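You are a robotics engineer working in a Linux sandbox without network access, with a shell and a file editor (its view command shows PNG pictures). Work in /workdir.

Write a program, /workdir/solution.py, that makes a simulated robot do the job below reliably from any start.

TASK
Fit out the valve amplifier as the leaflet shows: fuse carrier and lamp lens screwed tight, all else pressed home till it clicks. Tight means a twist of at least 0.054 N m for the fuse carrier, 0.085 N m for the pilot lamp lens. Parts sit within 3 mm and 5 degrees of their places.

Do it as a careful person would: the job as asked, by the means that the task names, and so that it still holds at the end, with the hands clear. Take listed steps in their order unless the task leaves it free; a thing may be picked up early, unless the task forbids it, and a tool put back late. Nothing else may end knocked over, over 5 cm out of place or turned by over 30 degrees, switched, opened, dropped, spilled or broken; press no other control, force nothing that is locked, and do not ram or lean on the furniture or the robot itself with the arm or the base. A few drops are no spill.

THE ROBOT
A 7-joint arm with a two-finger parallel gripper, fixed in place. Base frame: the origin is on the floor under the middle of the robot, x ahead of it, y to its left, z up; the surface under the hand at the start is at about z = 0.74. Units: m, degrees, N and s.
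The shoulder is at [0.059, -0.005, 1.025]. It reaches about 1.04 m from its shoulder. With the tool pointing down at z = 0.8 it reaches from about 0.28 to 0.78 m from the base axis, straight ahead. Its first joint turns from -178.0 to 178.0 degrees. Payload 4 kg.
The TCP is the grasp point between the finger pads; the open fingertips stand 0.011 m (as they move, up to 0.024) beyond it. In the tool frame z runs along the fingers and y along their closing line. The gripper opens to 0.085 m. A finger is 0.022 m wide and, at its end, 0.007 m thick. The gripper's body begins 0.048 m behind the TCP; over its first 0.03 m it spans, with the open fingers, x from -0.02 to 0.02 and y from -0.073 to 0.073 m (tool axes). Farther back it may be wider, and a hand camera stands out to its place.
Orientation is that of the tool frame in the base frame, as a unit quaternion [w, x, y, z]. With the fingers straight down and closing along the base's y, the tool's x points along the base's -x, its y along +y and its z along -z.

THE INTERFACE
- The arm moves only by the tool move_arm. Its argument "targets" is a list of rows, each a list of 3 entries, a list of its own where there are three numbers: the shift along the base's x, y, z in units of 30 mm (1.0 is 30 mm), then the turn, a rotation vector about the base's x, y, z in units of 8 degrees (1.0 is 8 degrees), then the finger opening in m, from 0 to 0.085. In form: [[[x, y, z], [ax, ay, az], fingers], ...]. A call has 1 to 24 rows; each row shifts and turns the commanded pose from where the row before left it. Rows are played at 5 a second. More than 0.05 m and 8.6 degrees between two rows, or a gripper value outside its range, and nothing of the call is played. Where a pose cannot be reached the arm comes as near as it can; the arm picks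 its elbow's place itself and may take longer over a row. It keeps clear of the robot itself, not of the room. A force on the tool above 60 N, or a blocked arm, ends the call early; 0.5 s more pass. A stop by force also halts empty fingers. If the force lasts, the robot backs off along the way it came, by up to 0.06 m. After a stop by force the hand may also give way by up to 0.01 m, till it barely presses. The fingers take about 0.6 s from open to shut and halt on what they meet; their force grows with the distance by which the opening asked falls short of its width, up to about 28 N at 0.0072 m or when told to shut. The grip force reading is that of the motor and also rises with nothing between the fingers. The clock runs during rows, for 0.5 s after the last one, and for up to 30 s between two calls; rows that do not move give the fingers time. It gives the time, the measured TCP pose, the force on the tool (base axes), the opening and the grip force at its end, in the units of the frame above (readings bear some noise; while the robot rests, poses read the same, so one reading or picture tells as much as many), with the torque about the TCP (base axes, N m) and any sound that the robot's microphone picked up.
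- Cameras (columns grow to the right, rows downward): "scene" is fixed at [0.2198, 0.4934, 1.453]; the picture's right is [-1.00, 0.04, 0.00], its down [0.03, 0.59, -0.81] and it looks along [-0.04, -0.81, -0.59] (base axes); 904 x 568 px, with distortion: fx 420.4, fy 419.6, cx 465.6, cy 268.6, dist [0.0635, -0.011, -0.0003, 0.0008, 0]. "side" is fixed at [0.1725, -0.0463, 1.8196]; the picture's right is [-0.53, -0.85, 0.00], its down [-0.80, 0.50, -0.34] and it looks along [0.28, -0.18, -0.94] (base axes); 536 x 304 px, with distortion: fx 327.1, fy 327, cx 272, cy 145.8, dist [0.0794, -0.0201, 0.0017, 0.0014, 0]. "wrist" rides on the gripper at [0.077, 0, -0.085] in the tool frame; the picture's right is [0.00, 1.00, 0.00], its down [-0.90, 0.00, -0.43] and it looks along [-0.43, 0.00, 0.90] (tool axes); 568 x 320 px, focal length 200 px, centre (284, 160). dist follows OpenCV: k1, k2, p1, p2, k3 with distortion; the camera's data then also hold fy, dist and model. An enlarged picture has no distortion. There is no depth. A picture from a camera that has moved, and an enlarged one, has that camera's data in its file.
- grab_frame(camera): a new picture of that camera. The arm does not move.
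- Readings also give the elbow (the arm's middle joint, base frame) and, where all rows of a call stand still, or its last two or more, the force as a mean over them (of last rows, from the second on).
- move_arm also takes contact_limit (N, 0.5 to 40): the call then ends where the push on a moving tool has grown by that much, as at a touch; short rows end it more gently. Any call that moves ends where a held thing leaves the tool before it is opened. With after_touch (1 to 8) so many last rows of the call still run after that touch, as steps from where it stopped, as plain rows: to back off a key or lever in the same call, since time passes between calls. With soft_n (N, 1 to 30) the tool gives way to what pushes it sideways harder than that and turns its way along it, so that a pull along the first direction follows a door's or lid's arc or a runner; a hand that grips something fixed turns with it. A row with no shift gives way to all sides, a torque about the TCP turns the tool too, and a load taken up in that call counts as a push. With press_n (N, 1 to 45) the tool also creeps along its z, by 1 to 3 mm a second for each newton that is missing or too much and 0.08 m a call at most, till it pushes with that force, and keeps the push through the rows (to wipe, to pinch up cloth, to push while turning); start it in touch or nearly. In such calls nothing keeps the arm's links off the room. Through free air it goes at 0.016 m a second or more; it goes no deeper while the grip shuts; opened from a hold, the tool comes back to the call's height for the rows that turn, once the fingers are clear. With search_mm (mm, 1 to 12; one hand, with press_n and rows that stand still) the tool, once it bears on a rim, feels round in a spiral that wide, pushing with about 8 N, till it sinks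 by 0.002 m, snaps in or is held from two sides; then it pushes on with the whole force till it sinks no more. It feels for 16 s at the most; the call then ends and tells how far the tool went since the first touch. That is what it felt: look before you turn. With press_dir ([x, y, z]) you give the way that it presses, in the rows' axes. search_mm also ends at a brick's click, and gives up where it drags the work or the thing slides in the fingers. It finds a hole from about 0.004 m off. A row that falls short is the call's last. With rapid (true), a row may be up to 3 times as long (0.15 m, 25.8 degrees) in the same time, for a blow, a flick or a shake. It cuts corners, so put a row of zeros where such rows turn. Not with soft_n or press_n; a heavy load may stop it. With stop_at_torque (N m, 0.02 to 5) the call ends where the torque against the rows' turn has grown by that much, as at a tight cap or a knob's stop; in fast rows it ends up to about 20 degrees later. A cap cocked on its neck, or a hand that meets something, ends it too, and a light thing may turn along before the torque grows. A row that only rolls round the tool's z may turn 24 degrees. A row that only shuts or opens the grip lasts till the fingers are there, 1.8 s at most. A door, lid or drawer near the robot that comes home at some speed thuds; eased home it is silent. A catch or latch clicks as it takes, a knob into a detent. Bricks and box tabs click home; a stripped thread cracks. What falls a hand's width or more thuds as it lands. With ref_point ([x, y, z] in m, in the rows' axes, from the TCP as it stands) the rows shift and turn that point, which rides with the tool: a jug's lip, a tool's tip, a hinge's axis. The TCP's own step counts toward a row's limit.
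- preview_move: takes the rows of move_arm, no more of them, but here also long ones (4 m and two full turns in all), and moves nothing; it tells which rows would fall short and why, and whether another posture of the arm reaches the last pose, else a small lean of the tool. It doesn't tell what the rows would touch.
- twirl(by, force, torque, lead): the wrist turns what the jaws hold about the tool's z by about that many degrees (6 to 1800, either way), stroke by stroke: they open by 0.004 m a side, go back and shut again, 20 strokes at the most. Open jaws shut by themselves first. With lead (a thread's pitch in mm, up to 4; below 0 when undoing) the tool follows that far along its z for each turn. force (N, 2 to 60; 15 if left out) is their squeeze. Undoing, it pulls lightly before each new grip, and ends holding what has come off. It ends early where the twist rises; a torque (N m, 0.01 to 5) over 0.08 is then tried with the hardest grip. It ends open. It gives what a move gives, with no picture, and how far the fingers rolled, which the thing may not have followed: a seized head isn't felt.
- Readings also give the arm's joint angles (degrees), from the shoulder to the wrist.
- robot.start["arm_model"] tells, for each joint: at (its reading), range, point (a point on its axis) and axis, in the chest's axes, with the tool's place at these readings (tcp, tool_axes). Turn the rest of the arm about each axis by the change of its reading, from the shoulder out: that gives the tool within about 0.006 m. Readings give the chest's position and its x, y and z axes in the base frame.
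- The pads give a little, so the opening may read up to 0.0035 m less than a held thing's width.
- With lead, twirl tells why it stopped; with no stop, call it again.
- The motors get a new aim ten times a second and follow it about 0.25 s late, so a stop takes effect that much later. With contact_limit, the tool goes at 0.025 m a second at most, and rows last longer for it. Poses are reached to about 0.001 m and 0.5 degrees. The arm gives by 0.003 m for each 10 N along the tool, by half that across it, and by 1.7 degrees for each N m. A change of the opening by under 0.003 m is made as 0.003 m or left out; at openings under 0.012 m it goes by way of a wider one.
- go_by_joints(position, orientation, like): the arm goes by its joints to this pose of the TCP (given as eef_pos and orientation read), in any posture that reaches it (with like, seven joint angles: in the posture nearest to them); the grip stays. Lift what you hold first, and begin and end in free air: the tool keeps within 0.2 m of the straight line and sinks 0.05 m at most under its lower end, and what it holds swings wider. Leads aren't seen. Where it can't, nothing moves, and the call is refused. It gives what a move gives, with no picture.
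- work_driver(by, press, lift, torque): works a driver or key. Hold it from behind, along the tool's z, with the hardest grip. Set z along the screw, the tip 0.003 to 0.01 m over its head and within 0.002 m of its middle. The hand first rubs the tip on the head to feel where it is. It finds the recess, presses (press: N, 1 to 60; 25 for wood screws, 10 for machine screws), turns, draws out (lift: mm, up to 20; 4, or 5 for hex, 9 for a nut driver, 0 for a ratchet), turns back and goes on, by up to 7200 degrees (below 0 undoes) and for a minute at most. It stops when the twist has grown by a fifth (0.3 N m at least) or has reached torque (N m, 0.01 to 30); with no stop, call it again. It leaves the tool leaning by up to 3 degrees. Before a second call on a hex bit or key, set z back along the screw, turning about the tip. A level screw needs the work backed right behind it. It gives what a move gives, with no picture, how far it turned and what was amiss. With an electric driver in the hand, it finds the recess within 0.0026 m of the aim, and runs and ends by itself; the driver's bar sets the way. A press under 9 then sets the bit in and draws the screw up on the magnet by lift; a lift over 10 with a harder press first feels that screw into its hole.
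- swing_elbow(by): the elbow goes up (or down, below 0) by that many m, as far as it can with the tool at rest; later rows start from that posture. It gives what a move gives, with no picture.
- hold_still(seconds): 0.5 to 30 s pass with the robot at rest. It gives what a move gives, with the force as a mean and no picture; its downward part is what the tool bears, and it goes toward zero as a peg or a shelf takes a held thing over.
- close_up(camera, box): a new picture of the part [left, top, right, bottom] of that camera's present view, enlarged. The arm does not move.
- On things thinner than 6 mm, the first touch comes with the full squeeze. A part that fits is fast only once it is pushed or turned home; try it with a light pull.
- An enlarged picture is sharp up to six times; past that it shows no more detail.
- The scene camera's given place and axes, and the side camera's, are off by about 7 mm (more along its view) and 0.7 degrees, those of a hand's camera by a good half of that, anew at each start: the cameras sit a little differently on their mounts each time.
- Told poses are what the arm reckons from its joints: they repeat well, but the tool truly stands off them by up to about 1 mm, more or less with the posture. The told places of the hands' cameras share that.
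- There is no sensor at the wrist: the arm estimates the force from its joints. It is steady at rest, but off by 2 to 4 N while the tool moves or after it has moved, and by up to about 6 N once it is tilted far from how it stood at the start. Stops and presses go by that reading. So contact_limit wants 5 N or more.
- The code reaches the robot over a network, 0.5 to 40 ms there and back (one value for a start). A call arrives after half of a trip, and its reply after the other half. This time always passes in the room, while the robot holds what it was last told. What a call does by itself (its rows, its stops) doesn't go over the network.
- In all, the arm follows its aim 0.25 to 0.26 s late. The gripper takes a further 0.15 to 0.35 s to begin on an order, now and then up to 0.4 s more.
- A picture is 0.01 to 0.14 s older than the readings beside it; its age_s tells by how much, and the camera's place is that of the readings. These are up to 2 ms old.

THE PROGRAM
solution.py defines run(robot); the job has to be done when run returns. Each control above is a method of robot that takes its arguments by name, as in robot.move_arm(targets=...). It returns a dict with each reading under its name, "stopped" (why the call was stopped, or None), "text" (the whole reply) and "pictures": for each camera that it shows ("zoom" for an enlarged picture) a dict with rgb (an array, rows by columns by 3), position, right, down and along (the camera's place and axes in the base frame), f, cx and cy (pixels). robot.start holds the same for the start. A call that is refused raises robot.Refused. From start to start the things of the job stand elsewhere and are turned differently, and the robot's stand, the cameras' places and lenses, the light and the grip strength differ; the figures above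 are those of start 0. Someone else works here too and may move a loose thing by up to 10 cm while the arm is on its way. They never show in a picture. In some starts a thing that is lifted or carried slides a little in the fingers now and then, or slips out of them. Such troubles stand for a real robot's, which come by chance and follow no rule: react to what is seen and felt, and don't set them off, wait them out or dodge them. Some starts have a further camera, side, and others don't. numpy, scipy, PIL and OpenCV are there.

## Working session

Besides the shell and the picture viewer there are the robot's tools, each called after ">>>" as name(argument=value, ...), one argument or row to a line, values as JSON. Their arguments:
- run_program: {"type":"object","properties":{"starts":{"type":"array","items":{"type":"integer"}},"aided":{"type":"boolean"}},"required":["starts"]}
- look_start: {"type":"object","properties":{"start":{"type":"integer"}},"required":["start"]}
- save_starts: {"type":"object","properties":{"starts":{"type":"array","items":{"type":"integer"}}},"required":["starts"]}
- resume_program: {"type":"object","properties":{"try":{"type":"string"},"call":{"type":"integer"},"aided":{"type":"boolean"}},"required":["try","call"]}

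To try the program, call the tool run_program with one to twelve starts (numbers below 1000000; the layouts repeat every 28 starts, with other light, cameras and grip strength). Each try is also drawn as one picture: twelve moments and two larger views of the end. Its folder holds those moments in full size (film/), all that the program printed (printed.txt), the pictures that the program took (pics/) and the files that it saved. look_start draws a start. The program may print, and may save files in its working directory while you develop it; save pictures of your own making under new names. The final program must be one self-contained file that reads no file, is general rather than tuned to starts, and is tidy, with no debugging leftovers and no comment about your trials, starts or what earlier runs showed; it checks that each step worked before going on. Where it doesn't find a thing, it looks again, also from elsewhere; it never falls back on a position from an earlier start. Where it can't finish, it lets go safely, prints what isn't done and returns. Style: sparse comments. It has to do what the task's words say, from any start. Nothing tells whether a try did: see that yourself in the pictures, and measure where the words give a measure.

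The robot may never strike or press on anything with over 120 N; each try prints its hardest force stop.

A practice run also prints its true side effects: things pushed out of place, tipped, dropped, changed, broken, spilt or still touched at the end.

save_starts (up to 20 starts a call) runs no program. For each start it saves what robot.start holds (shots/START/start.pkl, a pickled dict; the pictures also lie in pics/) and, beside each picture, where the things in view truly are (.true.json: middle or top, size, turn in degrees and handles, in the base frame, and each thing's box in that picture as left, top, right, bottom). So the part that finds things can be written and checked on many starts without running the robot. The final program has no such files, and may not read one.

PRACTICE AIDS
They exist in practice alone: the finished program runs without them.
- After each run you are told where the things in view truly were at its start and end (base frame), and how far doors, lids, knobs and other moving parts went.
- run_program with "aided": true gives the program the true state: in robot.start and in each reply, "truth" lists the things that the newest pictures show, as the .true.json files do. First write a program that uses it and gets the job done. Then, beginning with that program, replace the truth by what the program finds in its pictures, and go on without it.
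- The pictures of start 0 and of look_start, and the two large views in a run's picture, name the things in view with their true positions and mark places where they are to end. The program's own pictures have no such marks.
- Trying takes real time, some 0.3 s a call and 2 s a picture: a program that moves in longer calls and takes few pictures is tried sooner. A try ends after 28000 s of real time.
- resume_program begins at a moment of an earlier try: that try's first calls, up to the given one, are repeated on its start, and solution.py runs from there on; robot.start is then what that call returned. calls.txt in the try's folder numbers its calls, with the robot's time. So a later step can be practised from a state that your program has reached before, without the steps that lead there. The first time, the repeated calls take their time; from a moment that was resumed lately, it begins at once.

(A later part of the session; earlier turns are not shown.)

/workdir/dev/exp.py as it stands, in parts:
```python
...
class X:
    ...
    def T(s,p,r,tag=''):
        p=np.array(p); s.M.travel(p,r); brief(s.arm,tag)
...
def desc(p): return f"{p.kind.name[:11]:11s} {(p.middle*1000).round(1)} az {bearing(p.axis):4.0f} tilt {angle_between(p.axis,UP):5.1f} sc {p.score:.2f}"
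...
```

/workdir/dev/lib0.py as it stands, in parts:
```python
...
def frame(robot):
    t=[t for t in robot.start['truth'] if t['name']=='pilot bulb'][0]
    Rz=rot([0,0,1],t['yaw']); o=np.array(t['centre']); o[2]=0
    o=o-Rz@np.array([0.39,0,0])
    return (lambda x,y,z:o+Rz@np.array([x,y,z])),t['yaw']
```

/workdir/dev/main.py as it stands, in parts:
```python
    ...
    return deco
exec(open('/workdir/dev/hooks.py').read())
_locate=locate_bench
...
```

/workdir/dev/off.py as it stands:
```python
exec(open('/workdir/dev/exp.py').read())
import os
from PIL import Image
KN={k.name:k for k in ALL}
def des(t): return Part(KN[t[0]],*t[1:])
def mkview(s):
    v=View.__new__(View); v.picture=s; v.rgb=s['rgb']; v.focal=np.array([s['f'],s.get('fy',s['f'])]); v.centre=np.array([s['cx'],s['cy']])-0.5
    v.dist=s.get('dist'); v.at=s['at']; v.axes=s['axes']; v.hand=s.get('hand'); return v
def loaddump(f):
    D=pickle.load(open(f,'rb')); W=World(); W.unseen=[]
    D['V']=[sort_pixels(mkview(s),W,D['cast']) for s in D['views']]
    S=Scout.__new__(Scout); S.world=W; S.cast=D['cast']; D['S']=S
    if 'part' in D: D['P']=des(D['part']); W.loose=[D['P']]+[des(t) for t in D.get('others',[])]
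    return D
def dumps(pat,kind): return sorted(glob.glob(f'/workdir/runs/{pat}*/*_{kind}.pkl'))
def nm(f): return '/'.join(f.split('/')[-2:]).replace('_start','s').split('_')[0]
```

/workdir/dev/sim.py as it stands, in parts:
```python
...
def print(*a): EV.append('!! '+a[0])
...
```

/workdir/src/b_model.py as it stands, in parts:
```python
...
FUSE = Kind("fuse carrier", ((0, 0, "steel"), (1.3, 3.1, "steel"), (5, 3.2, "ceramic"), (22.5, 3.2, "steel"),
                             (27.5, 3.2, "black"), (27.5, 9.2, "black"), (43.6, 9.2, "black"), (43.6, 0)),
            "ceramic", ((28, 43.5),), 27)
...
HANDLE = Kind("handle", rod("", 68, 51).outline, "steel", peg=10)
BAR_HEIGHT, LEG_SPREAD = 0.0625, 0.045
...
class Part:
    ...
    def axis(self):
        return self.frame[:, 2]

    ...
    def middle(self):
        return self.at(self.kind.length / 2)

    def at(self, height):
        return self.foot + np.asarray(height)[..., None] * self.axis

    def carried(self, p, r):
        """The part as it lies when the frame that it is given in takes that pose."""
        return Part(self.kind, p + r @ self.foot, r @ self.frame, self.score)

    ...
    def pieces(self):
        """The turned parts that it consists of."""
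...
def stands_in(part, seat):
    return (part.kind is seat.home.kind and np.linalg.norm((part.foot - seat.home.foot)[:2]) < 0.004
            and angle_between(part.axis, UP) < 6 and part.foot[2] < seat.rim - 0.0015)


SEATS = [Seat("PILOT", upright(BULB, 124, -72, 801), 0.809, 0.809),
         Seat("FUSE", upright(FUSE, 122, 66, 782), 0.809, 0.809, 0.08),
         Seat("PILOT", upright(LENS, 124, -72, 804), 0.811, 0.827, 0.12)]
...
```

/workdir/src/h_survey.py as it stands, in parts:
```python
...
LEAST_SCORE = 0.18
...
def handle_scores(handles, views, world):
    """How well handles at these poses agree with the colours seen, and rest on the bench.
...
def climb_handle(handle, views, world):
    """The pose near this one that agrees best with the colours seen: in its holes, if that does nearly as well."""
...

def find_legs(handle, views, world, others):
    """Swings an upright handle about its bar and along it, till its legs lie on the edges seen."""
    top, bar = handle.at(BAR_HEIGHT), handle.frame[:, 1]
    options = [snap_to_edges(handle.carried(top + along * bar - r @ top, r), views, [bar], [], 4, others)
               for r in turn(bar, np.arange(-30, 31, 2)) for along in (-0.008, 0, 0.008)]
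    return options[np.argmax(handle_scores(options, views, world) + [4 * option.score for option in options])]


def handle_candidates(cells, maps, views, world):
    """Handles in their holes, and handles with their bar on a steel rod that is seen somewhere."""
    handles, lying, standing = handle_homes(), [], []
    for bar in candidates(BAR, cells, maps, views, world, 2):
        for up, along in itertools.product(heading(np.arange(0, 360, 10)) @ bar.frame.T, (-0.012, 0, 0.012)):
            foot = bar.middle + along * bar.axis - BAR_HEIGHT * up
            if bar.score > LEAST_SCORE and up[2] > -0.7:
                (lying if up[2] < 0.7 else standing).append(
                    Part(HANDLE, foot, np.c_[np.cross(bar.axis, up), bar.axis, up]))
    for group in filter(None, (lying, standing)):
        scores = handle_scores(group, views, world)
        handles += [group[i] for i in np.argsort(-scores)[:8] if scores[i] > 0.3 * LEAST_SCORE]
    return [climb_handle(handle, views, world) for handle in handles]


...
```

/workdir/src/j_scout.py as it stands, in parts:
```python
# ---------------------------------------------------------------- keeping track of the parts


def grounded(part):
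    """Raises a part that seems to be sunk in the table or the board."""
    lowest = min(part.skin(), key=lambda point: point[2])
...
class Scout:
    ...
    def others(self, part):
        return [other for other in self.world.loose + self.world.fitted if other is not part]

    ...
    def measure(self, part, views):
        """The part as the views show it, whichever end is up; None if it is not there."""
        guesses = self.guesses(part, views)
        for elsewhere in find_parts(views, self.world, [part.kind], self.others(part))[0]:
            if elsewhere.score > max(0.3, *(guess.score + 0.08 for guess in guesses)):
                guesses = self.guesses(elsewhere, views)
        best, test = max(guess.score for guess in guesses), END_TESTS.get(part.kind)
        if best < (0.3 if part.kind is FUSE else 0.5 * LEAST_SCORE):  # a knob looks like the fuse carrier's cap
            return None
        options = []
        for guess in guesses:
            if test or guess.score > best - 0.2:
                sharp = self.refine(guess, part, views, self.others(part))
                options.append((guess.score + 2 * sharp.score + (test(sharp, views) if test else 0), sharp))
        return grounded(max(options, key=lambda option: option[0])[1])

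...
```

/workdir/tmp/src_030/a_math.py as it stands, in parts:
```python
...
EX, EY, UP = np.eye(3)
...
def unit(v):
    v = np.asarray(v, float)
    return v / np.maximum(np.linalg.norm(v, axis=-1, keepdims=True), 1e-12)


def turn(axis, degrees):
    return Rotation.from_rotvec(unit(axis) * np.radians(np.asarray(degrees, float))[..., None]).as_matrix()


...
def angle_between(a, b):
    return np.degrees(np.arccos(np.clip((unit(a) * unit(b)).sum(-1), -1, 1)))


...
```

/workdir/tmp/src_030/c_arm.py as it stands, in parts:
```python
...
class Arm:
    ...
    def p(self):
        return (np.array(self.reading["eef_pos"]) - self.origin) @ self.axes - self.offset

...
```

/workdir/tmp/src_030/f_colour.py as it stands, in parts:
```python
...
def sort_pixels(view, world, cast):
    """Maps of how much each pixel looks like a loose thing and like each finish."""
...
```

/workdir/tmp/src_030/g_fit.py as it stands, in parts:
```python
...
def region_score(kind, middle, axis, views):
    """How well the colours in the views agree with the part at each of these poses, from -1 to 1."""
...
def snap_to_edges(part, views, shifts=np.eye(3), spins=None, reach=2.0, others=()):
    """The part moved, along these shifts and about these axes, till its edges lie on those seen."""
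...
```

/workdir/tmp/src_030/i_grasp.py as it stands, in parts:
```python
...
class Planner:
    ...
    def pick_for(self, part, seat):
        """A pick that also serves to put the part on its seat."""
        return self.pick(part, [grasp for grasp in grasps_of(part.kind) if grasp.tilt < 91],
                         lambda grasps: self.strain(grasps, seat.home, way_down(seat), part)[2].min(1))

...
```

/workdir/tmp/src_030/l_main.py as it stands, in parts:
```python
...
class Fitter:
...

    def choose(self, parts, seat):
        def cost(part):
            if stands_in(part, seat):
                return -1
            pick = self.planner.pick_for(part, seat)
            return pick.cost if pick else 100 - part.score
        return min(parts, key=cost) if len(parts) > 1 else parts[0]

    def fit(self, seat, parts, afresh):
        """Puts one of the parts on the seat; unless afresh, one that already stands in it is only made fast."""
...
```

View /workdir/tmp/a.png

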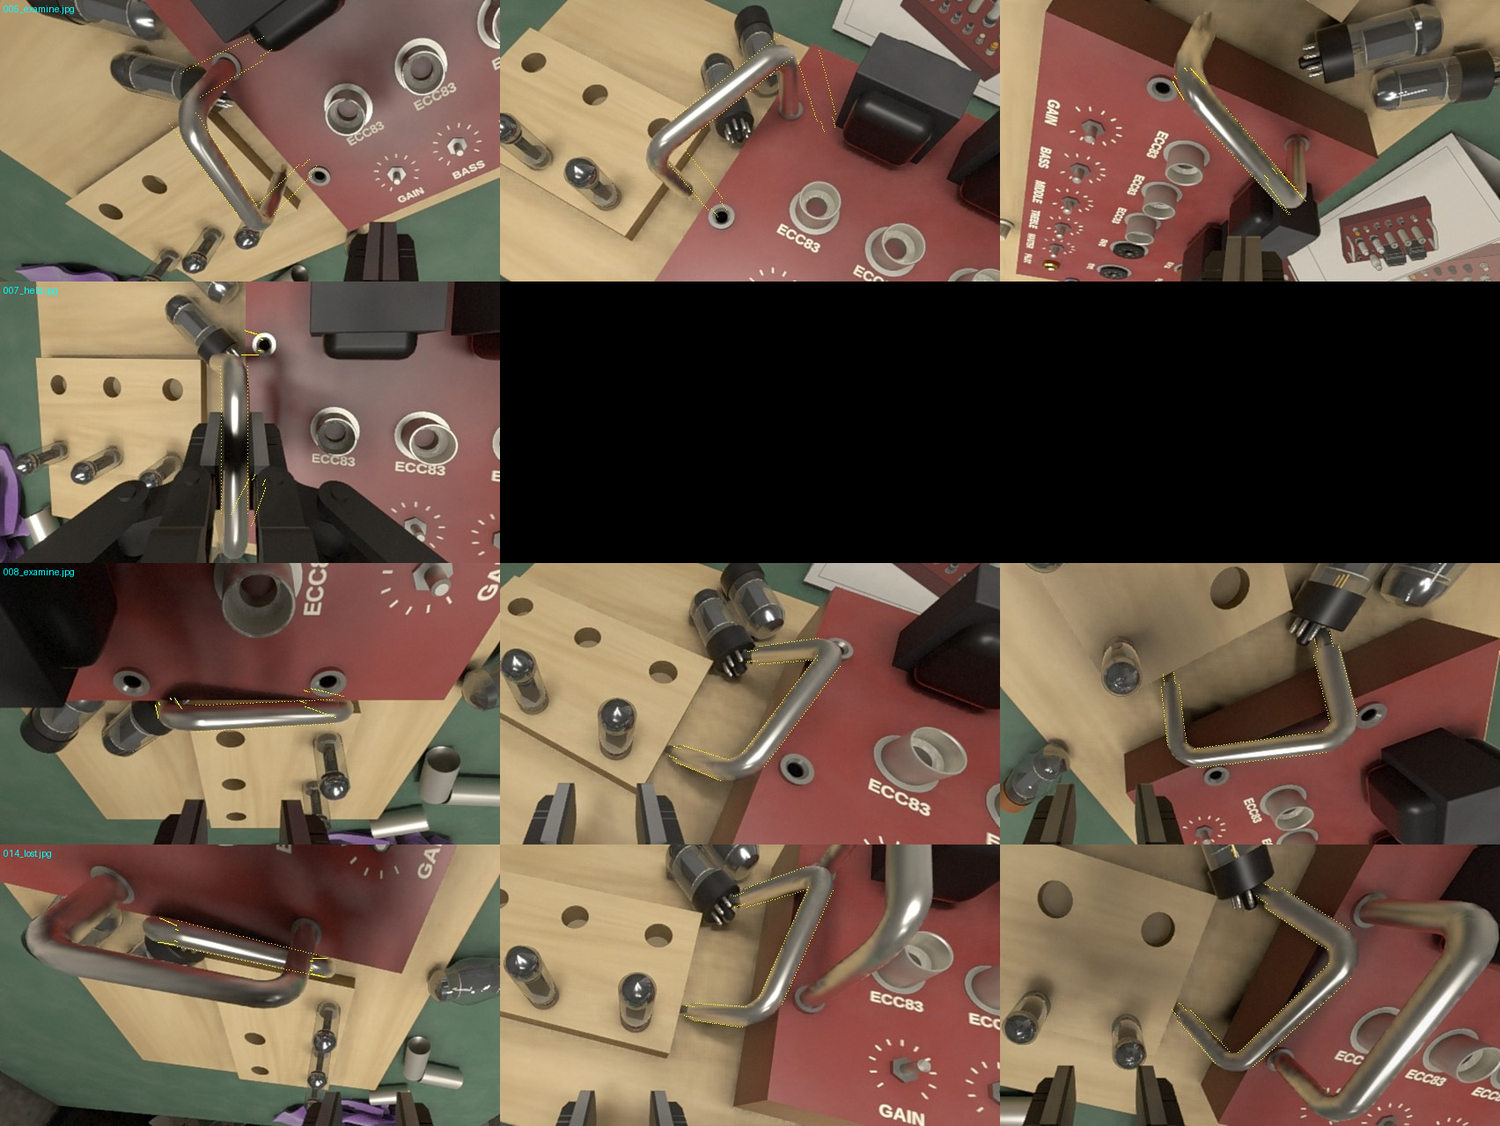

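```bash
cd /workdir; cat > dev/t52.py <<'E'
exec(open('/workdir/dev/off.py').read())
f='/workdir/runs/031_start13/005_examine.pkl'
D=loaddump(f); W=D['S'].world; S=D['S']; P=D['P']; V=D['V']
h=climb_handle(P,V,W); print(desc(h),h.frame[:,1].round(2))
top,bar=h.at(BAR_HEIGHT),h.frame[:,1]
for a in range(-40,41,4):
    r=turn(bar,a); o=[snap_to_edges(h.carried(top+al*bar-r@top,r),V,[bar],[],4,S.others(P)) for al in (-0.008,0,0.008)]
    c=handle_scores(o,V,W); print(a,round(angle_between(o[0].axis,UP)),[f'{x.score:.2f}/{y:.2f}' for x,y in zip(o,c)],[(o[1].foot+y*o[1].frame[:,1]).round(3)*1000 for y in(-.045,.045)])
f='/workdir/runs/031_start13/014_examine.pkl'
D=loaddump(f); W=D['S'].world; S=D['S']; P=D['P']; V=D['V']
print(handle_scores([P],V,W),[ (p.kind.name,region_score(p.kind,p.middle[None],p.axis[None],V).round(2)) for p in P.pieces()],desc(climb_handle(P,V,W)),snap_to_edges(P,V).score)
W.fitted=[SEATS[17].home]; V=[sort_pixels(v,W,D['cast']) for v in V]
print(handle_scores([P],V,W),[ (p.kind.name,region_score(p.kind,p.middle[None],p.axis[None],V).round(2)) for p in P.pieces()],desc(climb_handle(P,V,W)))
m=S.measure(P,V); print(m and desc(m))
E
python3 dev/t52.py
```

```text
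handle      [-171.2    4.7  828.4] az  163 tilt  25.9 sc 0.21 [0.35 0.94 0.03]
-40 66 ['0.04/-0.41', '0.05/-0.66', '0.06/-0.86'] [array([-143.,  -48.,  827.]), array([-112.,   36.,  830.])]
-36 62 ['0.03/-0.54', '0.05/-0.76', '0.05/-0.85'] [array([-144.,  -45.,  823.]), array([-113.,   39.,  826.])]
-32 58 ['0.04/-0.48', '0.04/-0.48', '0.07/-0.87'] [array([-149.,  -51.,  819.]), array([-117.,   33.,  822.])]
-28 54 ['0.04/-0.35', '0.04/-0.36', '0.07/-0.83'] [array([-152.,  -53.,  816.]), array([-121.,   31.,  819.])]
-24 50 ['0.04/-0.45', '0.04/-0.38', '0.06/-0.78'] [array([-154.,  -51.,  812.]), array([-123.,   33.,  815.])]
-20 46 ['0.05/-0.36', '0.05/-0.36', '0.04/-0.29'] [array([-157.,  -50.,  809.]), array([-125.,   34.,  812.])]
-16 42 ['0.05/-0.48', '0.05/-0.28', '0.04/-0.27'] [array([-160.,  -48.,  806.]), array([-128.,   36.,  809.])]
-12 38 ['0.05/-0.36', '0.05/-0.19', '0.06/-0.21'] [array([-163.,  -46.,  803.]), array([-131.,   38.,  806.])]
-8 34 ['0.05/-0.10', '0.05/-0.03', '0.06/-0.28'] [array([-166.,  -46.,  801.]), array([-135.,   38.,  804.])]
-4 30 ['0.04/0.12', '0.04/0.13', '0.03/0.14'] [array([-171.,  -49.,  798.]), array([-140.,   36.,  801.])]
0 26 ['0.04/0.19', '0.04/0.21', '0.06/-0.42'] [array([-173.,  -42.,  796.]), array([-141.,   42.,  799.])]
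4 22 ['0.06/0.21', '0.06/0.21', '0.07/-0.20'] [array([-177.,  -40.,  794.]), array([-145.,   44.,  798.])]
8 18 ['0.06/0.09', '0.05/0.19', '0.05/0.17'] [array([-180.,  -39.,  793.]), array([-149.,   45.,  796.])]
12 14 ['0.05/0.05', '0.06/0.15', '0.06/0.15'] [array([-184.,  -35.,  792.]), array([-152.,   49.,  795.])]
16 10 ['0.05/0.12', '0.03/0.03', '0.05/0.11'] [array([-192.,  -45.,  791.]), array([-160.,   40.,  794.])]
20 6 ['0.06/0.09', '0.06/0.06', '0.03/0.15'] [array([-195.,  -41.,  790.]), array([-163.,   43.,  793.])]
24 3 ['0.06/0.12', '0.03/0.03', '0.06/0.11'] [array([-201.,  -45.,  790.]), array([-169.,   39.,  793.])]
28 3 ['0.07/0.07', '0.07/0.07', '0.06/0.09'] [array([-203.,  -38.,  790.]), array([-171.,   47.,  793.])]
32 6 ['0.06/0.02', '0.06/0.13', '0.06/0.14'] [array([-204.,  -28.,  790.]), array([-172.,   56.,  793.])]
36 10 ['0.06/0.04', '0.07/0.15', '0.04/0.12'] [array([-209.,  -28.,  791.]), array([-177.,   56.,  794.])]
40 14 ['0.06/0.11', '0.06/0.11', '0.06/0.11'] [array([-215.,  -32.,  792.]), array([-183.,   52.,  795.])]
[0.0531] [('bar', array([0.11])), ('leg', array([-0.15])), ('peg', array([-0.25])), ('leg', array([-0.15])), ('peg', array([-0.22]))] handle      [-197.6   -9.2  791.5] az  -25 tilt  41.1 sc 0.07 0.28167717835561296
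[0.0531] [('bar', array([0.11])), ('leg', array([-0.15])), ('peg', array([-0.25])), ('leg', array([-0.15])), ('peg', array([-0.22]))] handle      [-197.6   -9.2  791.5] az  -25 tilt  41.1 sc 0.07
None
```

```bash
cd /workdir; python3 - <<'E'
p='src/h_survey.py'; s=open(p).read()
a=s.index('def find_legs'); b=s.index('def handle_candidates')
s=s[:a]+'''def hung_from(middle, bar, up):
    """The handle whose bar has this middle and direction."""
    return Part(HANDLE, middle - BAR_HEIGHT * up, np.c_[np.cross(bar, up), bar, up])


def find_legs(handle, views, world, others):
    """Sets an upright handle's bar on the edges seen, then swings and slides it till its legs lie on edges too."""
    bar = handle.pieces()[0]
    for reach in (4, 2):
        bar = snap_to_edges(bar, views, bar.frame.T[:2], reach=reach, others=others)
    ups = turn(bar.axis, np.arange(-44, 45, 2)) @ unit(UP - bar.axis[2] * bar.axis)
    options = [snap_to_edges(hung_from(bar.middle + along * bar.axis, bar.axis, up), views, [bar.axis], [], 4, others)
               for up in ups for along in (-0.008, 0, 0.008)]
    return options[np.argmax(handle_scores(options, views, world) + [4 * option.score for option in options])]


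'''+s[b:]
s=s.replace("""            foot = bar.middle + along * bar.axis - BAR_HEIGHT * up
""","")
s=s.replace("""                (lying if up[2] < 0.7 else standing).append(
                    Part(HANDLE, foot, np.c_[np.cross(bar.axis, up), bar.axis, up]))
""","""                (lying if up[2] < 0.7 else standing).append(hung_from(bar.middle + along * bar.axis, bar.axis, up))
""")
open(p,'w').write(s)
E
cat > dev/t52.py <<'E'
exec(open('/workdir/dev/off.py').read())
for f in ['031_start13/005','031_start0/008','031_start2/009','031_start4/005']:
  D=loaddump(f'/workdir/runs/{f}_examine.pkl'); W=D['S'].world; S=D['S']; P=D['P']; V=D['V']; others=S.others(P)
  h=climb_handle(P,V,W); print(f,desc(h),h.frame[:,1].round(2))
  bar=h.pieces()[0]
  for reach in (4,2): bar=snap_to_edges(bar,V,bar.frame.T[:2],reach=reach,others=others); print('  ',desc(bar))
  t=time.time(); R=[]
  for a in range(-44,45,2):
    up=turn(bar.axis,a)@unit(UP-bar.axis[2]*bar.axis)
    o=[snap_to_edges(hung_from(bar.middle+al*bar.axis,bar.axis,up),V,[bar.axis],[],4,others) for al in (-0.008,0,0.008)]
    c=handle_scores(o,V,W); R+=[(4*x.score+y,a,x.score,y,[((x.foot+k*x.frame[:,1])*1000).round() for k in(-.045,.045)]) for x,y in zip(o,c)]
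  for r in sorted(R,key=lambda r:-r[0])[:4]: print('    %.2f %d %.2f %.2f %s'%r)
  r=max(R,key=lambda r:r[2]); print('  edge best %.2f %d %.2f %.2f %s'%r,round(time.time()-t))
E
python3 dev/t52.py
```

```text
031_start13/005 handle      [-171.2    4.7  828.4] az  163 tilt  25.9 sc 0.21 [0.35 0.94 0.03]
   bar         [-184.2    8.7  852.4] az   68 tilt  81.4 sc 0.24
   bar         [-183.5    8.3  853.5] az   66 tilt  79.0 sc 0.31
    1.45 -2 0.30 0.24 [array([-200.,  -35.,  781.]), array([-165.,   46.,  798.])]
    1.34 0 0.27 0.25 [array([-203.,  -35.,  781.]), array([-167.,   46.,  798.])]
    1.11 4 0.21 0.26 [array([-207.,  -34.,  781.]), array([-171.,   47.,  798.])]
    1.05 -18 0.19 0.27 [array([-183.,  -38.,  785.]), array([-147.,   43.,  802.])]
  edge best 1.45 -2 0.30 0.24 [array([-200.,  -35.,  781.]), array([-165.,   46.,  798.])] 17
031_start0/008 handle      [253.7  14.4 797.8] az  -81 tilt   7.5 sc 0.47 [-0.12  0.98  0.13]
   bar         [254.5  10.7 826. ] az   98 tilt  82.2 sc 0.35
   bar         [254.4  10.7 826. ] az   98 tilt  82.3 sc 0.35
    1.69 8 0.30 0.47 [array([250., -24., 759.]), array([239.,  64., 771.])]
    1.68 8 0.30 0.47 [array([250., -24., 759.]), array([239.,  64., 771.])]
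    1.62 10 0.29 0.47 [array([248., -25., 759.]), array([236.,  64., 771.])]
    1.62 10 0.29 0.47 [array([248., -25., 759.]), array([236.,  64., 771.])]
  edge best 1.69 8 0.30 0.47 [array([250., -24., 759.]), array([239.,  64., 771.])] 16
031_start2/009 handle      [176.3   5.7 836.6] az  118 tilt   8.7 sc 0.40 [-0.07  0.99 -0.14]
   bar         [173.8   9.5 865. ] az   94 tilt  97.4 sc 0.28
   bar         [173.9   9.5 865. ] az   94 tilt  97.4 sc 0.27
    1.36 6 0.24 0.38 [array([171., -44., 809.]), array([165.,  45., 798.])]
    1.35 6 0.24 0.38 [array([171., -44., 809.]), array([165.,  45., 798.])]
    1.35 6 0.24 0.38 [array([171., -44., 809.]), array([165.,  45., 798.])]
    1.14 4 0.19 0.39 [array([173., -44., 809.]), array([167.,  45., 797.])]
  edge best 1.36 6 0.24 0.38 [array([171., -44., 809.]), array([165.,  45., 798.])] 16
031_start4/005 handle      [-157.3   -4.2  835.5] az -112 tilt   4.5 sc 0.40 [0.05 1.   0.07]
   bar         [-157.    -6.4  865.1] az   86 tilt  82.0 sc 0.35
   bar         [-157.    -6.4  865.2] az   86 tilt  82.0 sc 0.35
    1.33 6 0.23 0.41 [array([-166.,  -45.,  797.]), array([-160.,   44.,  809.])]
    1.33 6 0.23 0.41 [array([-166.,  -45.,  797.]), array([-160.,   44.,  809.])]
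    1.26 8 0.21 0.42 [array([-169.,  -45.,  797.]), array([-162.,   44.,  810.])]
    1.25 8 0.21 0.42 [array([-169.,  -45.,  797.]), array([-162.,   44.,  810.])]
  edge best 1.33 6 0.23 0.41 [array([-166.,  -45.,  797.]), array([-160.,   44.,  809.])] 16
```

```bash
cd /workdir; python3 - <<'E'
p='src/j_scout.py'; s=open(p).read()
s=s.replace("""        if best < (0.3 if part.kind is FUSE else 0.5 * LEAST_SCORE):  # a knob looks like the fuse carrier's cap
""","""        if best < LEAST_LIKENESS.get(part.kind, 0.5 * LEAST_SCORE):
""")
s=s.replace("""# ---------------------------------------------------------------- keeping track of the parts

""","""# ---------------------------------------------------------------- keeping track of the parts

LEAST_LIKENESS = {FUSE: 0.3, HANDLE: 0}  # a knob looks like the fuse carrier's cap; a handle mirrors what is round it

""")
open(p,'w').write(s)
p='src/l_main.py'; s=open(p).read()
s=s.replace("""    def choose(self, parts, seat):
        def cost(part):
            if stands_in(part, seat):
                return -1
            pick = self.planner.pick_for(part, seat)
            return pick.cost if pick else 100 - part.score
""","""    def choose(self, parts, seat):
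        \"\"\"The handiest part, but first one that is in the seat or would be hemmed in beside it.\"\"\"
        def cost(part):
            if stands_in(part, seat):
                return -100
            pick = self.planner.pick_for(part, seat)
            beside = np.linalg.norm(part.middle - seat.home.middle) < 0.07
            return pick.cost - 10 * beside if pick else 100 - part.score
""")
open(p,'w').write(s)
p='dev/hooks.py'; s=open(p).read()
import re
s=re.sub(r'PLAN=.*',"PLAN={0:('seat',-25,1,6),1:('seat',25,1,6),2:('take',40,1,6),4:('take',-40,-1,6),6:('seat',40,-1,6),8:('take',-20,1,10),9:('seat',15,-1,12),10:('take',-15,-1,6),12:('seat',-50,1,6),13:('seat',-25,1,6)}",s)
open(p,'w').write(s)
E
sed -n 1,8p src/j_scout.py; sh dev/stub.sh
```

```text
# ---------------------------------------------------------------- keeping track of the parts

LEAST_LIKENESS = {FUSE: 0.3, HANDLE: 0}  # a knob looks like the fuse carrier's cap; a handle mirrors what is round it


def grounded(part):
    """Raises a part that seems to be sunk in the table or the board."""
    lowest = min(part.skin(), key=lambda point: point[2])
```

>>> run_program(
  starts=[0,1,2,4,6,8,9,10,12,13],
  aided=true,
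)

```text
start 0: the program ran to its end; ended at 327 s after 142 calls; force stops 0; side effects: none; picture: runs/032_start0/film.png
truly, at the start (base frame, m): valve shield middle [0.677, 0.015, 0.754], turned 132.0 degrees; small valve middle [0.812, -0.027, 0.79], turned -135.0 degrees; valve shield middle [0.629, -0.002, 0.754], turned 106.0 degrees; small valve middle [0.765, -0.074, 0.79], turned -135.0 degrees; fluted knob middle [0.349, -0.325, 0.749], turned 139.0 degrees; valve shield middle [0.819, 0.045, 0.763], turned 70.0 degrees; black-based power valve middle [0.823, -0.266, 0.769], turned -118.0 degrees; black-based power valve middle [0.778, -0.226, 0.769], turned -56.0 degrees; small valve middle [0.718, -0.12, 0.79], turned -135.0 degrees; brown-based rectifier valve middle [0.815, -0.123, 0.804], turned -135.0 degrees; fuse carrier middle [0.273, -0.652, 0.756], turned -41.0 degrees; pilot bulb middle [0.299, -0.61, 0.788], turned -135.0 degrees; fluted knob middle [0.169, -0.487, 0.749], turned -92.0 degrees; pilot lamp lens middle [0.214, -0.525, 0.769], turned -135.0 degrees; fluted knob middle [0.147, -0.557, 0.749], turned 1.0 degrees; fluted knob middle [0.238, -0.409, 0.749], turned -51.0 degrees
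truly, at the end (base frame, m): valve shield middle [0.677, 0.015, 0.754], turned 132.0 degrees; small valve middle [0.812, -0.027, 0.79], turned -135.0 degrees; valve shield middle [0.629, -0.002, 0.754], turned 106.0 degrees; small valve middle [0.765, -0.074, 0.79], turned -135.0 degrees; fluted knob middle [0.349, -0.325, 0.749], turned 139.0 degrees; valve shield middle [0.819, 0.045, 0.763], turned 70.0 degrees; black-based power valve middle [0.823, -0.266, 0.769], turned -118.0 degrees; black-based power valve middle [0.778, -0.226, 0.769], turned -56.0 degrees; small valve middle [0.718, -0.12, 0.79], turned -135.0 degrees; brown-based rectifier valve middle [0.815, -0.123, 0.804], turned -135.0 degrees; fuse carrier middle [0.273, -0.652, 0.756], turned -41.0 degrees; pilot bulb middle [0.299, -0.61, 0.788], turned -135.0 degrees; fluted knob middle [0.169, -0.487, 0.749], turned -92.0 degrees; pilot lamp lens middle [0.214, -0.525, 0.769], turned -135.0 degrees; fluted knob middle [0.147, -0.557, 0.749], turned 1.0 degrees; fluted knob middle [0.238, -0.409, 0.749], turned -51.0 degrees
17 open; {'handle, left grommets: (test drop)': 1}

start 1: the program ran to its end; ended at 1134 s after 513 calls; force stops 0; side effects: none; picture: runs/032_start1/film.png
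truly, at the start (base frame, m): valve shield middle [0.728, 0.081, 0.754], turned -147.0 degrees; small valve middle [0.812, -0.027, 0.79], turned -135.0 degrees; valve shield middle [0.764, 0.02, 0.784], turned -135.0 degrees; small valve middle [0.765, -0.074, 0.79], turned -135.0 degrees; fluted knob middle [0.16, -0.467, 0.749], turned -43.0 degrees; valve shield middle [0.55, 0.016, 0.754], turned 139.0 degrees; black-based power valve middle [0.954, -0.08, 0.755], turned 29.0 degrees; black-based power valve middle [0.676, -0.141, 0.77], turned 132.0 degrees; small valve middle [0.718, -0.12, 0.79], turned -135.0 degrees; brown-based rectifier valve middle [0.571, -0.069, 0.758], turned 153.0 degrees; fuse carrier middle [0.342, -0.653, 0.778], turned -135.0 degrees; pilot bulb middle [0.299, -0.61, 0.788], turned -135.0 degrees; fluted knob middle [0.239, -0.419, 0.749], turned -71.0 degrees; pilot lamp lens middle [0.344, -0.426, 0.769], turned 41.0 degrees; fluted knob middle [0.264, -0.394, 0.75], turned 14.0 degrees; fluted knob middle [0.33, -0.337, 0.749], turned -35.0 degrees
truly, at the end (base frame, m): valve shield middle [0.728, 0.081, 0.754], turned -147.0 degrees; small valve middle [0.812, -0.027, 0.79], turned -135.0 degrees; valve shield middle [0.764, 0.02, 0.784], turned -135.0 degrees; small valve middle [0.765, -0.074, 0.79], turned -135.0 degrees; fluted knob middle [0.16, -0.467, 0.749], turned -43.0 degrees; valve shield middle [0.55, 0.016, 0.754], turned 139.0 degrees; black-based power valve middle [0.954, -0.08, 0.755], turned 29.0 degrees; black-based power valve middle [0.674, -0.143, 0.769], turned -151.0 degrees; small valve middle [0.718, -0.12, 0.79], turned -135.0 degrees; brown-based rectifier valve middle [0.571, -0.069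, 0.758], turned 153.0 degrees; fuse carrier middle [0.342, -0.653, 0.778], turned -135.0 degrees; fluted knob middle [0.239, -0.419, 0.749], turned -71.0 degrees; pilot lamp lens middle [0.344, -0.426, 0.769], turned 41.0 degrees; fluted knob middle [0.264, -0.394, 0.75], turned 14.0 degrees; fluted knob middle [0.33, -0.337, 0.749], turned -35.0 degrees; fluted knob middle [0.2, -0.61, 0.749], turned -119.0 degrees
   ~~~~~^^^^^^^^^^^^^^^^^^^^^^^^^^^^^^^^^^^^^^^^^^^^^^^^^^^
  File "<string>", line 11, in print
<run_path>.Abort: same

18 open; {'handle, left grommets: (test drop)': 1, "handle, right grommets: the handle is out of the hand's reach": 4, 'handle, right grommets: a handle is not where it was': 1}

start 2: the program ran to its end; ended at 630 s after 274 calls; force stops 0; side effects: none; picture: runs/032_start2/film.png
truly, at the start (base frame, m): valve shield middle [0.214, 0.6, 0.784], turned -45.0 degrees; small valve middle [0.168, 0.741, 0.79], turned -45.0 degrees; valve shield middle [0.146, 0.531, 0.754], turned -89.0 degrees; small valve middle [0.215, 0.694, 0.79], turned -45.0 degrees; fluted knob middle [0.493, 0.243, 0.749], turned 156.0 degrees; valve shield middle [0.046, 0.644, 0.754], turned 104.0 degrees; black-based power valve middle [0.218, 0.791, 0.797], turned -45.0 degrees; black-based power valve middle [0.351, 0.673, 0.77], turned -133.0 degrees; small valve middle [0.262, 0.648, 0.79], turned -45.0 degrees; brown-based rectifier valve middle [0.264, 0.744, 0.804], turned -45.0 degrees; fuse carrier middle [0.77, 0.146, 0.749], turned -136.0 degrees; pilot bulb middle [0.752, 0.229, 0.788], turned -45.0 degrees; fluted knob middle [0.7, 0.075, 0.749], turned 47.0 degrees; pilot lamp lens middle [0.593, 0.13, 0.755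], turned 89.0 degrees; fluted knob middle [0.55, 0.191, 0.749], turned -68.0 degrees; fluted knob middle [0.547, 0.272, 0.763], turned -109.0 degrees
truly, at the end (base frame, m): valve shield middle [0.214, 0.6, 0.784], turned -45.0 degrees; small valve middle [0.168, 0.741, 0.79], turned -45.0 degrees; valve shield middle [0.146, 0.531, 0.754], turned -89.0 degrees; small valve middle [0.215, 0.694, 0.79], turned -45.0 degrees; fluted knob middle [0.493, 0.243, 0.749], turned 156.0 degrees; valve shield middle [0.046, 0.644, 0.754], turned 104.0 degrees; black-based power valve middle [0.218, 0.791, 0.797], turned -45.0 degrees; black-based power valve middle [0.353, 0.671, 0.769], turned -56.0 degrees; small valve middle [0.262, 0.648, 0.79], turned -45.0 degrees; brown-based rectifier valve middle [0.264, 0.744, 0.804], turned -45.0 degrees; fuse carrier middle [0.77, 0.146, 0.749], turned -136.0 degrees; pilot bulb middle [0.752, 0.228, 0.788], turned -46.0 degrees; fluted knob middle [0.7, 0.075, 0.749], turned 47.0 degrees; pilot lamp lens middle [0.593, 0.13, 0.755], turned 89.0 degrees; fluted knob middle [0.55, 0.191, 0.749], turned -68.0 degrees; fluted knob middle [0.547, 0.272, 0.763], turned -109.0 degrees
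18 open; {'handle, right grommets: (test drop)': 1, "handle, right grommets: the handle is out of the hand's reach": 2}

start 4: the program ran to its end; ended at 661 s after 304 calls; force stops 0; side effects: none; picture: runs/032_start4/film.png
truly, at the start (base frame, m): valve shield middle [0.621, 0.023, 0.754], turned 120.0 degrees; small valve middle [0.812, -0.027, 0.79], turned -135.0 degrees; valve shield middle [0.67, 0.061, 0.754], turned 113.0 degrees; small valve middle [0.765, -0.074, 0.79], turned -135.0 degrees; fluted knob middle [0.206, -0.467, 0.749], turned -15.0 degrees; valve shield middle [0.642, -0.009, 0.754], turned 107.0 degrees; black-based power valve middle [1.002, -0.078, 0.755], turned 158.0 degrees; black-based power valve middle [0.677, -0.154, 0.77], turned 140.0 degrees; small valve middle [0.718, -0.12, 0.79], turned -135.0 degrees; brown-based rectifier valve middle [0.815, -0.123, 0.804], turned -135.0 degrees; fuse carrier middle [0.336, -0.743, 0.749], turned -110.0 degrees; pilot bulb middle [0.299, -0.61, 0.788], turned -135.0 degrees; fluted knob middle [0.276, -0.393, 0.749], turned -42.0 degrees; pilot lamp lens middle [0.197, -0.6, 0.755], turned -1.0 degrees; fluted knob middle [0.15, -0.549, 0.749], turned 152.0 degrees; fluted knob middle [0.346, -0.416, 0.763], turned 70.0 degrees
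truly, at the end (base frame, m): valve shield middle [0.621, 0.023, 0.754], turned 120.0 degrees; small valve middle [0.812, -0.027, 0.79], turned -135.0 degrees; valve shield middle [0.67, 0.061, 0.754], turned 113.0 degrees; small valve middle [0.765, -0.074, 0.79], turned -135.0 degrees; fluted knob middle [0.206, -0.467, 0.749], turned -15.0 degrees; valve shield middle [0.642, -0.009, 0.754], turned 107.0 degrees; black-based power valve middle [1.002, -0.078, 0.755], turned 158.0 degrees; black-based power valve middle [0.676, -0.156, 0.769], turned -144.0 degrees; small valve middle [0.718, -0.12, 0.79], turned -135.0 degrees; brown-based rectifier valve middle [0.815, -0.123, 0.804], turned -135.0 degrees; fuse carrier middle [0.336, -0.743, 0.749], turned -110.0 degrees; pilot bulb middle [0.299, -0.61, 0.788], turned -135.0 degrees; fluted knob middle [0.276, -0.393, 0.749], turned -42.0 degrees; pilot lamp lens middle [0.197, -0.6, 0.755], turned -1.0 degrees; fluted knob middle [0.15, -0.549, 0.749], turned 152.0 degrees; fluted knob middle [0.346, -0.416, 0.763], turned 70.0 degrees
18 open; {'handle, left grommets: (test drop)': 1}

start 6: the program ran to its end; ended at 373 s after 176 calls; force stops 0; side effects: none; picture: runs/032_start6/film.png
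truly, at the start (base frame, m): valve shield middle [0.652, -0.071, 0.754], turned 77.0 degrees; small valve middle [0.812, -0.098, 0.79], turned -135.0 degrees; valve shield middle [0.682, -0.026, 0.754], turned 105.0 degrees; small valve middle [0.765, -0.144, 0.79], turned -135.0 degrees; fluted knob middle [0.36, -0.537, 0.763], turned 118.0 degrees; valve shield middle [0.718, -0.097, 0.784], turned -135.0 degrees; black-based power valve middle [0.607, -0.196, 0.769], turned -29.0 degrees; black-based power valve middle [0.775, -0.301, 0.769], turned -78.0 degrees; small valve middle [0.718, -0.191, 0.79], turned -135.0 degrees; brown-based rectifier valve middle [0.815, -0.194, 0.804], turned -135.0 degrees; fuse carrier middle [0.492, -0.664, 0.763], turned -91.0 degrees; pilot bulb middle [0.299, -0.681, 0.788], turned -135.0 degrees; fluted knob middle [0.193, -0.476, 0.749], turned -120.0 degrees; pilot lamp lens middle [0.25, -0.501, 0.755], turned 31.0 degrees; fluted knob middle [0.298, -0.395, 0.749], turned -149.0 degrees; fluted knob middle [0.229, -0.451, 0.749], turned 167.0 degrees
truly, at the end (base frame, m): valve shield middle [0.652, -0.071, 0.754], turned 77.0 degrees; small valve middle [0.812, -0.098, 0.79], turned -135.0 degrees; valve shield middle [0.682, -0.026, 0.754], turned 105.0 degrees; small valve middle [0.765, -0.144, 0.79], turned -135.0 degrees; fluted knob middle [0.36, -0.537, 0.763], turned 118.0 degrees; valve shield middle [0.718, -0.097, 0.784], turned -135.0 degrees; black-based power valve middle [0.607, -0.196, 0.769], turned -29.0 degrees; black-based power valve middle [0.775, -0.301, 0.769], turned -78.0 degrees; small valve middle [0.718, -0.191, 0.79], turned -135.0 degrees; brown-based rectifier valve middle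 [0.815, -0.194, 0.804], turned -135.0 degrees; fuse carrier middle [0.492, -0.664, 0.763], turned -91.0 degrees; fluted knob middle [0.193, -0.476, 0.749], turned -120.0 degrees; pilot lamp lens middle [0.25, -0.501, 0.755], turned 31.0 degrees; fluted knob middle [0.298, -0.395, 0.749], turned -149.0 degrees; fluted knob middle [0.229, -0.451, 0.749], turned 167.0 degrees; fluted knob middle [0.157, -0.606, 0.755], turned 174.0 degrees
17 open; {'handle, right grommets: (test drop)': 1}

start 8: the program ran to its end; ended at 638 s after 305 calls; force stops 0; side effects: none; picture: runs/032_start8/film.png
truly, at the start (base frame, m): valve shield middle [0.713, 0.059, 0.754], turned -53.0 degrees; small valve middle [0.812, -0.027, 0.79], turned -135.0 degrees; valve shield middle [0.645, -0.011, 0.754], turned 12.0 degrees; small valve middle [0.765, -0.074, 0.79], turned -135.0 degrees; fluted knob middle [0.277, -0.382, 0.749], turned -64.0 degrees; valve shield middle [0.612, -0.023, 0.754], turned 179.0 degrees; black-based power valve middle [0.861, -0.076, 0.797], turned -135.0 degrees; black-based power valve middle [0.768, -0.17, 0.797], turned -135.0 degrees; small valve middle [0.718, -0.12, 0.79], turned -135.0 degrees; brown-based rectifier valve middle [0.815, -0.123, 0.804], turned -135.0 degrees; fuse carrier middle [0.32, -0.73, 0.749], turned -56.0 degrees; pilot bulb middle [0.299, -0.61, 0.788], turned -135.0 degrees; fluted knob middle [0.234, -0.457, 0.755], turned 142.0 degrees; pilot lamp lens middle [0.193, -0.603, 0.755], turned -74.0 degrees; fluted knob middle [0.343, -0.438, 0.763], turned 147.0 degrees; fluted knob middle [0.122, -0.487, 0.749], turned 23.0 degrees
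truly, at the end (base frame, m): valve shield middle [0.713, 0.059, 0.754], turned -53.0 degrees; small valve middle [0.812, -0.027, 0.79], turned -135.0 degrees; valve shield middle [0.645, -0.011, 0.754], turned 12.0 degrees; small valve middle [0.765, -0.074, 0.79], turned -135.0 degrees; fluted knob middle [0.277, -0.382, 0.749], turned -64.0 degrees; valve shield middle [0.612, -0.023, 0.754], turned 179.0 degrees; black-based power valve middle [0.861, -0.076, 0.797], turned -135.0 degrees; black-based power valve middle [0.768, -0.17, 0.797], turned -135.0 degrees; small valve middle [0.718, -0.12, 0.79], turned -135.0 degrees; brown-based rectifier valve middle [0.815, -0.123, 0.804], turned -135.0 degrees; fuse carrier middle [0.32, -0.73, 0.749], turned -56.0 degrees; pilot bulb middle [0.299, -0.61, 0.788], turned -135.0 degrees; fluted knob middle [0.234, -0.457, 0.755], turned 142.0 degrees; pilot lamp lens middle [0.193, -0.603, 0.755], turned -74.0 degrees; fluted knob middle [0.343, -0.438, 0.763], turned 147.0 degrees; fluted knob middle [0.122, -0.487, 0.749], turned 23.0 degrees
18 open; {'handle, left grommets: (test drop)': 1}

start 9: the program ran to its end; ended at 281 s after 134 calls; force stops 0; side effects: none; picture: runs/032_start9/film.png
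truly, at the start (base frame, m): valve shield middle [0.629, -0.05, 0.754], turned 136.0 degrees; small valve middle [0.812, -0.027, 0.79], turned -135.0 degrees; valve shield middle [0.602, 0.014, 0.754], turned 140.0 degrees; small valve middle [0.765, -0.074, 0.79], turned -135.0 degrees; fluted knob middle [0.322, -0.291, 0.749], turned 2.0 degrees; valve shield middle [0.734, 0.107, 0.754], turned 45.0 degrees; black-based power valve middle [0.861, -0.076, 0.797], turned -135.0 degrees; black-based power valve middle [0.768, -0.17, 0.797], turned -135.0 degrees; small valve middle [0.718, -0.12, 0.79], turned -135.0 degrees; brown-based rectifier valve middle [0.815, -0.123, 0.804], turned -135.0 degrees; fuse carrier middle [0.252, -0.669, 0.749], turned 107.0 degrees; pilot bulb middle [0.299, -0.61, 0.788], turned -135.0 degrees; fluted knob middle [0.362, -0.451, 0.763], turned -43.0 degrees; pilot lamp lens middle [0.336, -0.392, 0.769], turned 30.0 degrees; fluted knob middle [0.157, -0.454, 0.749], turned 61.0 degrees; fluted knob middle [0.137, -0.519, 0.749], turned 143.0 degrees
truly, at the end (base frame, m): valve shield middle [0.629, -0.05, 0.754], turned 136.0 degrees; small valve middle [0.812, -0.027, 0.79], turned -135.0 degrees; valve shield middle [0.602, 0.014, 0.754], turned 140.0 degrees; small valve middle [0.765, -0.074, 0.79], turned -135.0 degrees; fluted knob middle [0.322, -0.291, 0.749], turned 2.0 degrees; valve shield middle [0.734, 0.107, 0.754], turned 45.0 degrees; black-based power valve middle [0.861, -0.076, 0.797], turned -135.0 degrees; black-based power valve middle [0.768, -0.17, 0.797], turned -135.0 degrees; small valve middle [0.718, -0.12, 0.79], turned -135.0 degrees; brown-based rectifier valve middle [0.815, -0.123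, 0.804], turned -135.0 degrees; fuse carrier middle [0.252, -0.669, 0.749], turned 107.0 degrees; pilot bulb middle [0.299, -0.61, 0.788], turned -135.0 degrees; fluted knob middle [0.362, -0.451, 0.763], turned -43.0 degrees; pilot lamp lens middle [0.336, -0.392, 0.769], turned 30.0 degrees; fluted knob middle [0.157, -0.454, 0.749], turned 61.0 degrees; fluted knob middle [0.137, -0.519, 0.749], turned 143.0 degrees
17 open; {'handle, left grommets: (test drop)': 1}

start 10: the program ran to its end; ended at 417 s after 196 calls; force stops 0; side effects: none; picture: runs/032_start10/film.png
truly, at the start (base frame, m): valve shield middle [0.636, -0.108, 0.784], turned -135.0 degrees; small valve middle [0.776, -0.062, 0.79], turned -135.0 degrees; valve shield middle [0.656, 0.05, 0.754], turned -155.0 degrees; small valve middle [0.73, -0.109, 0.79], turned -135.0 degrees; fluted knob middle [0.207, -0.421, 0.749], turned 48.0 degrees; valve shield middle [0.581, -0.075, 0.754], turned 6.0 degrees; black-based power valve middle [0.678, -0.226, 0.791], turned 147.0 degrees; black-based power valve middle [0.744, -0.262, 0.769], turned -73.0 degrees; small valve middle [0.683, -0.156, 0.79], turned -135.0 degrees; brown-based rectifier valve middle [0.779, -0.158, 0.804], turned -135.0 degrees; fuse carrier middle [0.306, -0.688, 0.778], turned -135.0 degrees; pilot bulb middle [0.264, -0.646, 0.788], turned -135.0 degrees; fluted knob middle [0.088, -0.525, 0.749], turned 33.0 degrees; pilot lamp lens middle [0.122, -0.598, 0.755], turned -87.0 degrees; fluted knob middle [0.239, -0.45, 0.749], turned -159.0 degrees; fluted knob middle [0.164, -0.505, 0.749], turned 111.0 degrees
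truly, at the end (base frame, m): valve shield middle [0.636, -0.108, 0.784], turned -135.0 degrees; small valve middle [0.776, -0.062, 0.79], turned -135.0 degrees; valve shield middle [0.656, 0.05, 0.754], turned -155.0 degrees; small valve middle [0.73, -0.109, 0.79], turned -135.0 degrees; fluted knob middle [0.207, -0.421, 0.749], turned 48.0 degrees; valve shield middle [0.581, -0.075, 0.754], turned 6.0 degrees; black-based power valve middle [0.678, -0.226, 0.791], turned 146.0 degrees; black-based power valve middle [0.744, -0.262, 0.769], turned -73.0 degrees; small valve middle [0.683, -0.156, 0.79], turned -135.0 degrees; brown-based rectifier valve middle [0.779, -0.158, 0.804], turned -135.0 degrees; fuse carrier middle [0.305, -0.689, 0.778], turned -133.0 degrees; fluted knob middle [0.088, -0.525, 0.749], turned 33.0 degrees; pilot lamp lens middle [0.122, -0.598, 0.755], turned -87.0 degrees; fluted knob middle [0.239, -0.45, 0.749], turned -159.0 degrees; fluted knob middle [0.164, -0.505, 0.749], turned 111.0 degrees; fluted knob middle [0.322, -0.456, 0.763], turned -143.0 degrees
18 open; {'handle, right grommets: (test drop)': 1}

start 12: the program ran to its end; ended at 629 s after 296 calls; force stops 0; side effects: none; picture: runs/032_start12/film.png
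truly, at the start (base frame, m): valve shield middle [0.6, -0.144, 0.784], turned -135.0 degrees; small valve middle [0.741, -0.098, 0.79], turned -135.0 degrees; valve shield middle [0.584, -0.013, 0.754], turned -31.0 degrees; small valve middle [0.694, -0.144, 0.79], turned -135.0 degrees; fluted knob middle [0.303, -0.518, 0.763], turned -4.0 degrees; valve shield middle [0.518, -0.121, 0.754], turned 171.0 degrees; black-based power valve middle [0.791, -0.147, 0.797], turned -135.0 degrees; black-based power valve middle [0.76, -0.353, 0.77], turned 140.0 degrees; small valve middle [0.648, -0.191, 0.79], turned -135.0 degrees; brown-based rectifier valve middle [0.928, -0.112, 0.758], turned -3.0 degrees; fuse carrier middle [0.207, -0.76, 0.749], turned -74.0 degrees; pilot bulb middle [0.228, -0.681, 0.788], turned -135.0 degrees; fluted knob middle [0.052, -0.571, 0.749], turned -92.0 degrees; pilot lamp lens middle [0.113, -0.559, 0.752], turned 35.0 degrees; fluted knob middle [0.142, -0.496, 0.749], turned -68.0 degrees; fluted knob middle [0.217, -0.381, 0.749], turned -108.0 degrees
truly, at the end (base frame, m): valve shield middle [0.6, -0.144, 0.784], turned -135.0 degrees; small valve middle [0.741, -0.098, 0.79], turned -135.0 degrees; valve shield middle [0.584, -0.013, 0.754], turned -31.0 degrees; small valve middle [0.694, -0.144, 0.79], turned -135.0 degrees; fluted knob middle [0.303, -0.518, 0.763], turned -4.0 degrees; valve shield middle [0.518, -0.121, 0.754], turned 171.0 degrees; black-based power valve middle [0.791, -0.147, 0.797], turned -135.0 degrees; black-based power valve middle [0.758, -0.355, 0.769], turned -143.0 degrees; small valve middle [0.648, -0.191, 0.79], turned -135.0 degrees; brown-based rectifier valve middle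 [0.928, -0.112, 0.758], turned -3.0 degrees; fuse carrier middle [0.207, -0.76, 0.749], turned -74.0 degrees; pilot bulb middle [0.228, -0.681, 0.788], turned -135.0 degrees; fluted knob middle [0.052, -0.571, 0.749], turned -92.0 degrees; pilot lamp lens middle [0.113, -0.559, 0.752], turned 35.0 degrees; fluted knob middle [0.142, -0.496, 0.749], turned -68.0 degrees; fluted knob middle [0.217, -0.381, 0.749], turned -108.0 degrees
18 open; {'handle, left grommets: (test drop)': 1}

start 13: the program ran to its end; ended at 292 s after 139 calls; force stops 0; side effects: none; picture: runs/032_start13/film.png
truly, at the start (base frame, m): valve shield middle [0.123, 0.619, 0.754], turned 150.0 degrees; small valve middle [0.168, 0.741, 0.79], turned -45.0 degrees; valve shield middle [0.07, 0.606, 0.754], turned -139.0 degrees; small valve middle [0.215, 0.694, 0.79], turned -45.0 degrees; fluted knob middle [0.517, 0.163, 0.749], turned -74.0 degrees; valve shield middle [0.052, 0.693, 0.754], turned -110.0 degrees; black-based power valve middle [0.369, 0.711, 0.769], turned 169.0 degrees; black-based power valve middle [0.409, 0.755, 0.769], turned -169.0 degrees; small valve middle [0.262, 0.648, 0.79], turned -45.0 degrees; brown-based rectifier valve middle [0.216, 0.518, 0.762], turned 166.0 degrees; fuse carrier middle [0.816, 0.202, 0.749], turned -4.0 degrees; pilot bulb middle [0.752, 0.229, 0.788], turned -45.0 degrees; fluted knob middle [0.488, 0.202, 0.749], turned -114.0 degrees; pilot lamp lens middle [0.53, 0.22, 0.755], turned -35.0 degrees; fluted knob middle [0.593, 0.119, 0.749], turned -78.0 degrees; fluted knob middle [0.63, 0.059, 0.749], turned -104.0 degrees
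truly, at the end (base frame, m): valve shield middle [0.123, 0.619, 0.754], turned 150.0 degrees; small valve middle [0.168, 0.741, 0.79], turned -45.0 degrees; valve shield middle [0.07, 0.606, 0.754], turned -139.0 degrees; small valve middle [0.215, 0.694, 0.79], turned -45.0 degrees; fluted knob middle [0.517, 0.163, 0.749], turned -74.0 degrees; valve shield middle [0.052, 0.693, 0.754], turned -110.0 degrees; black-based power valve middle [0.369, 0.711, 0.769], turned 169.0 degrees; black-based power valve middle [0.409, 0.755, 0.769], turned -169.0 degrees; small valve middle [0.262, 0.648, 0.79], turned -45.0 degrees; brown-based rectifier valve middle [0.217, 0.517, 0.761], turned 168.0 degrees; fuse carrier middle [0.816, 0.202, 0.749], turned -4.0 degrees; pilot bulb middle [0.752, 0.229, 0.788], turned -45.0 degrees; fluted knob middle [0.488, 0.202, 0.749], turned -114.0 degrees; pilot lamp lens middle [0.53, 0.22, 0.755], turned -35.0 degrees; fluted knob middle [0.593, 0.119, 0.749], turned -78.0 degrees; fluted knob middle [0.63, 0.059, 0.749], turned -104.0 degrees
17 open; {'handle, left grommets: (test drop)': 1}
```

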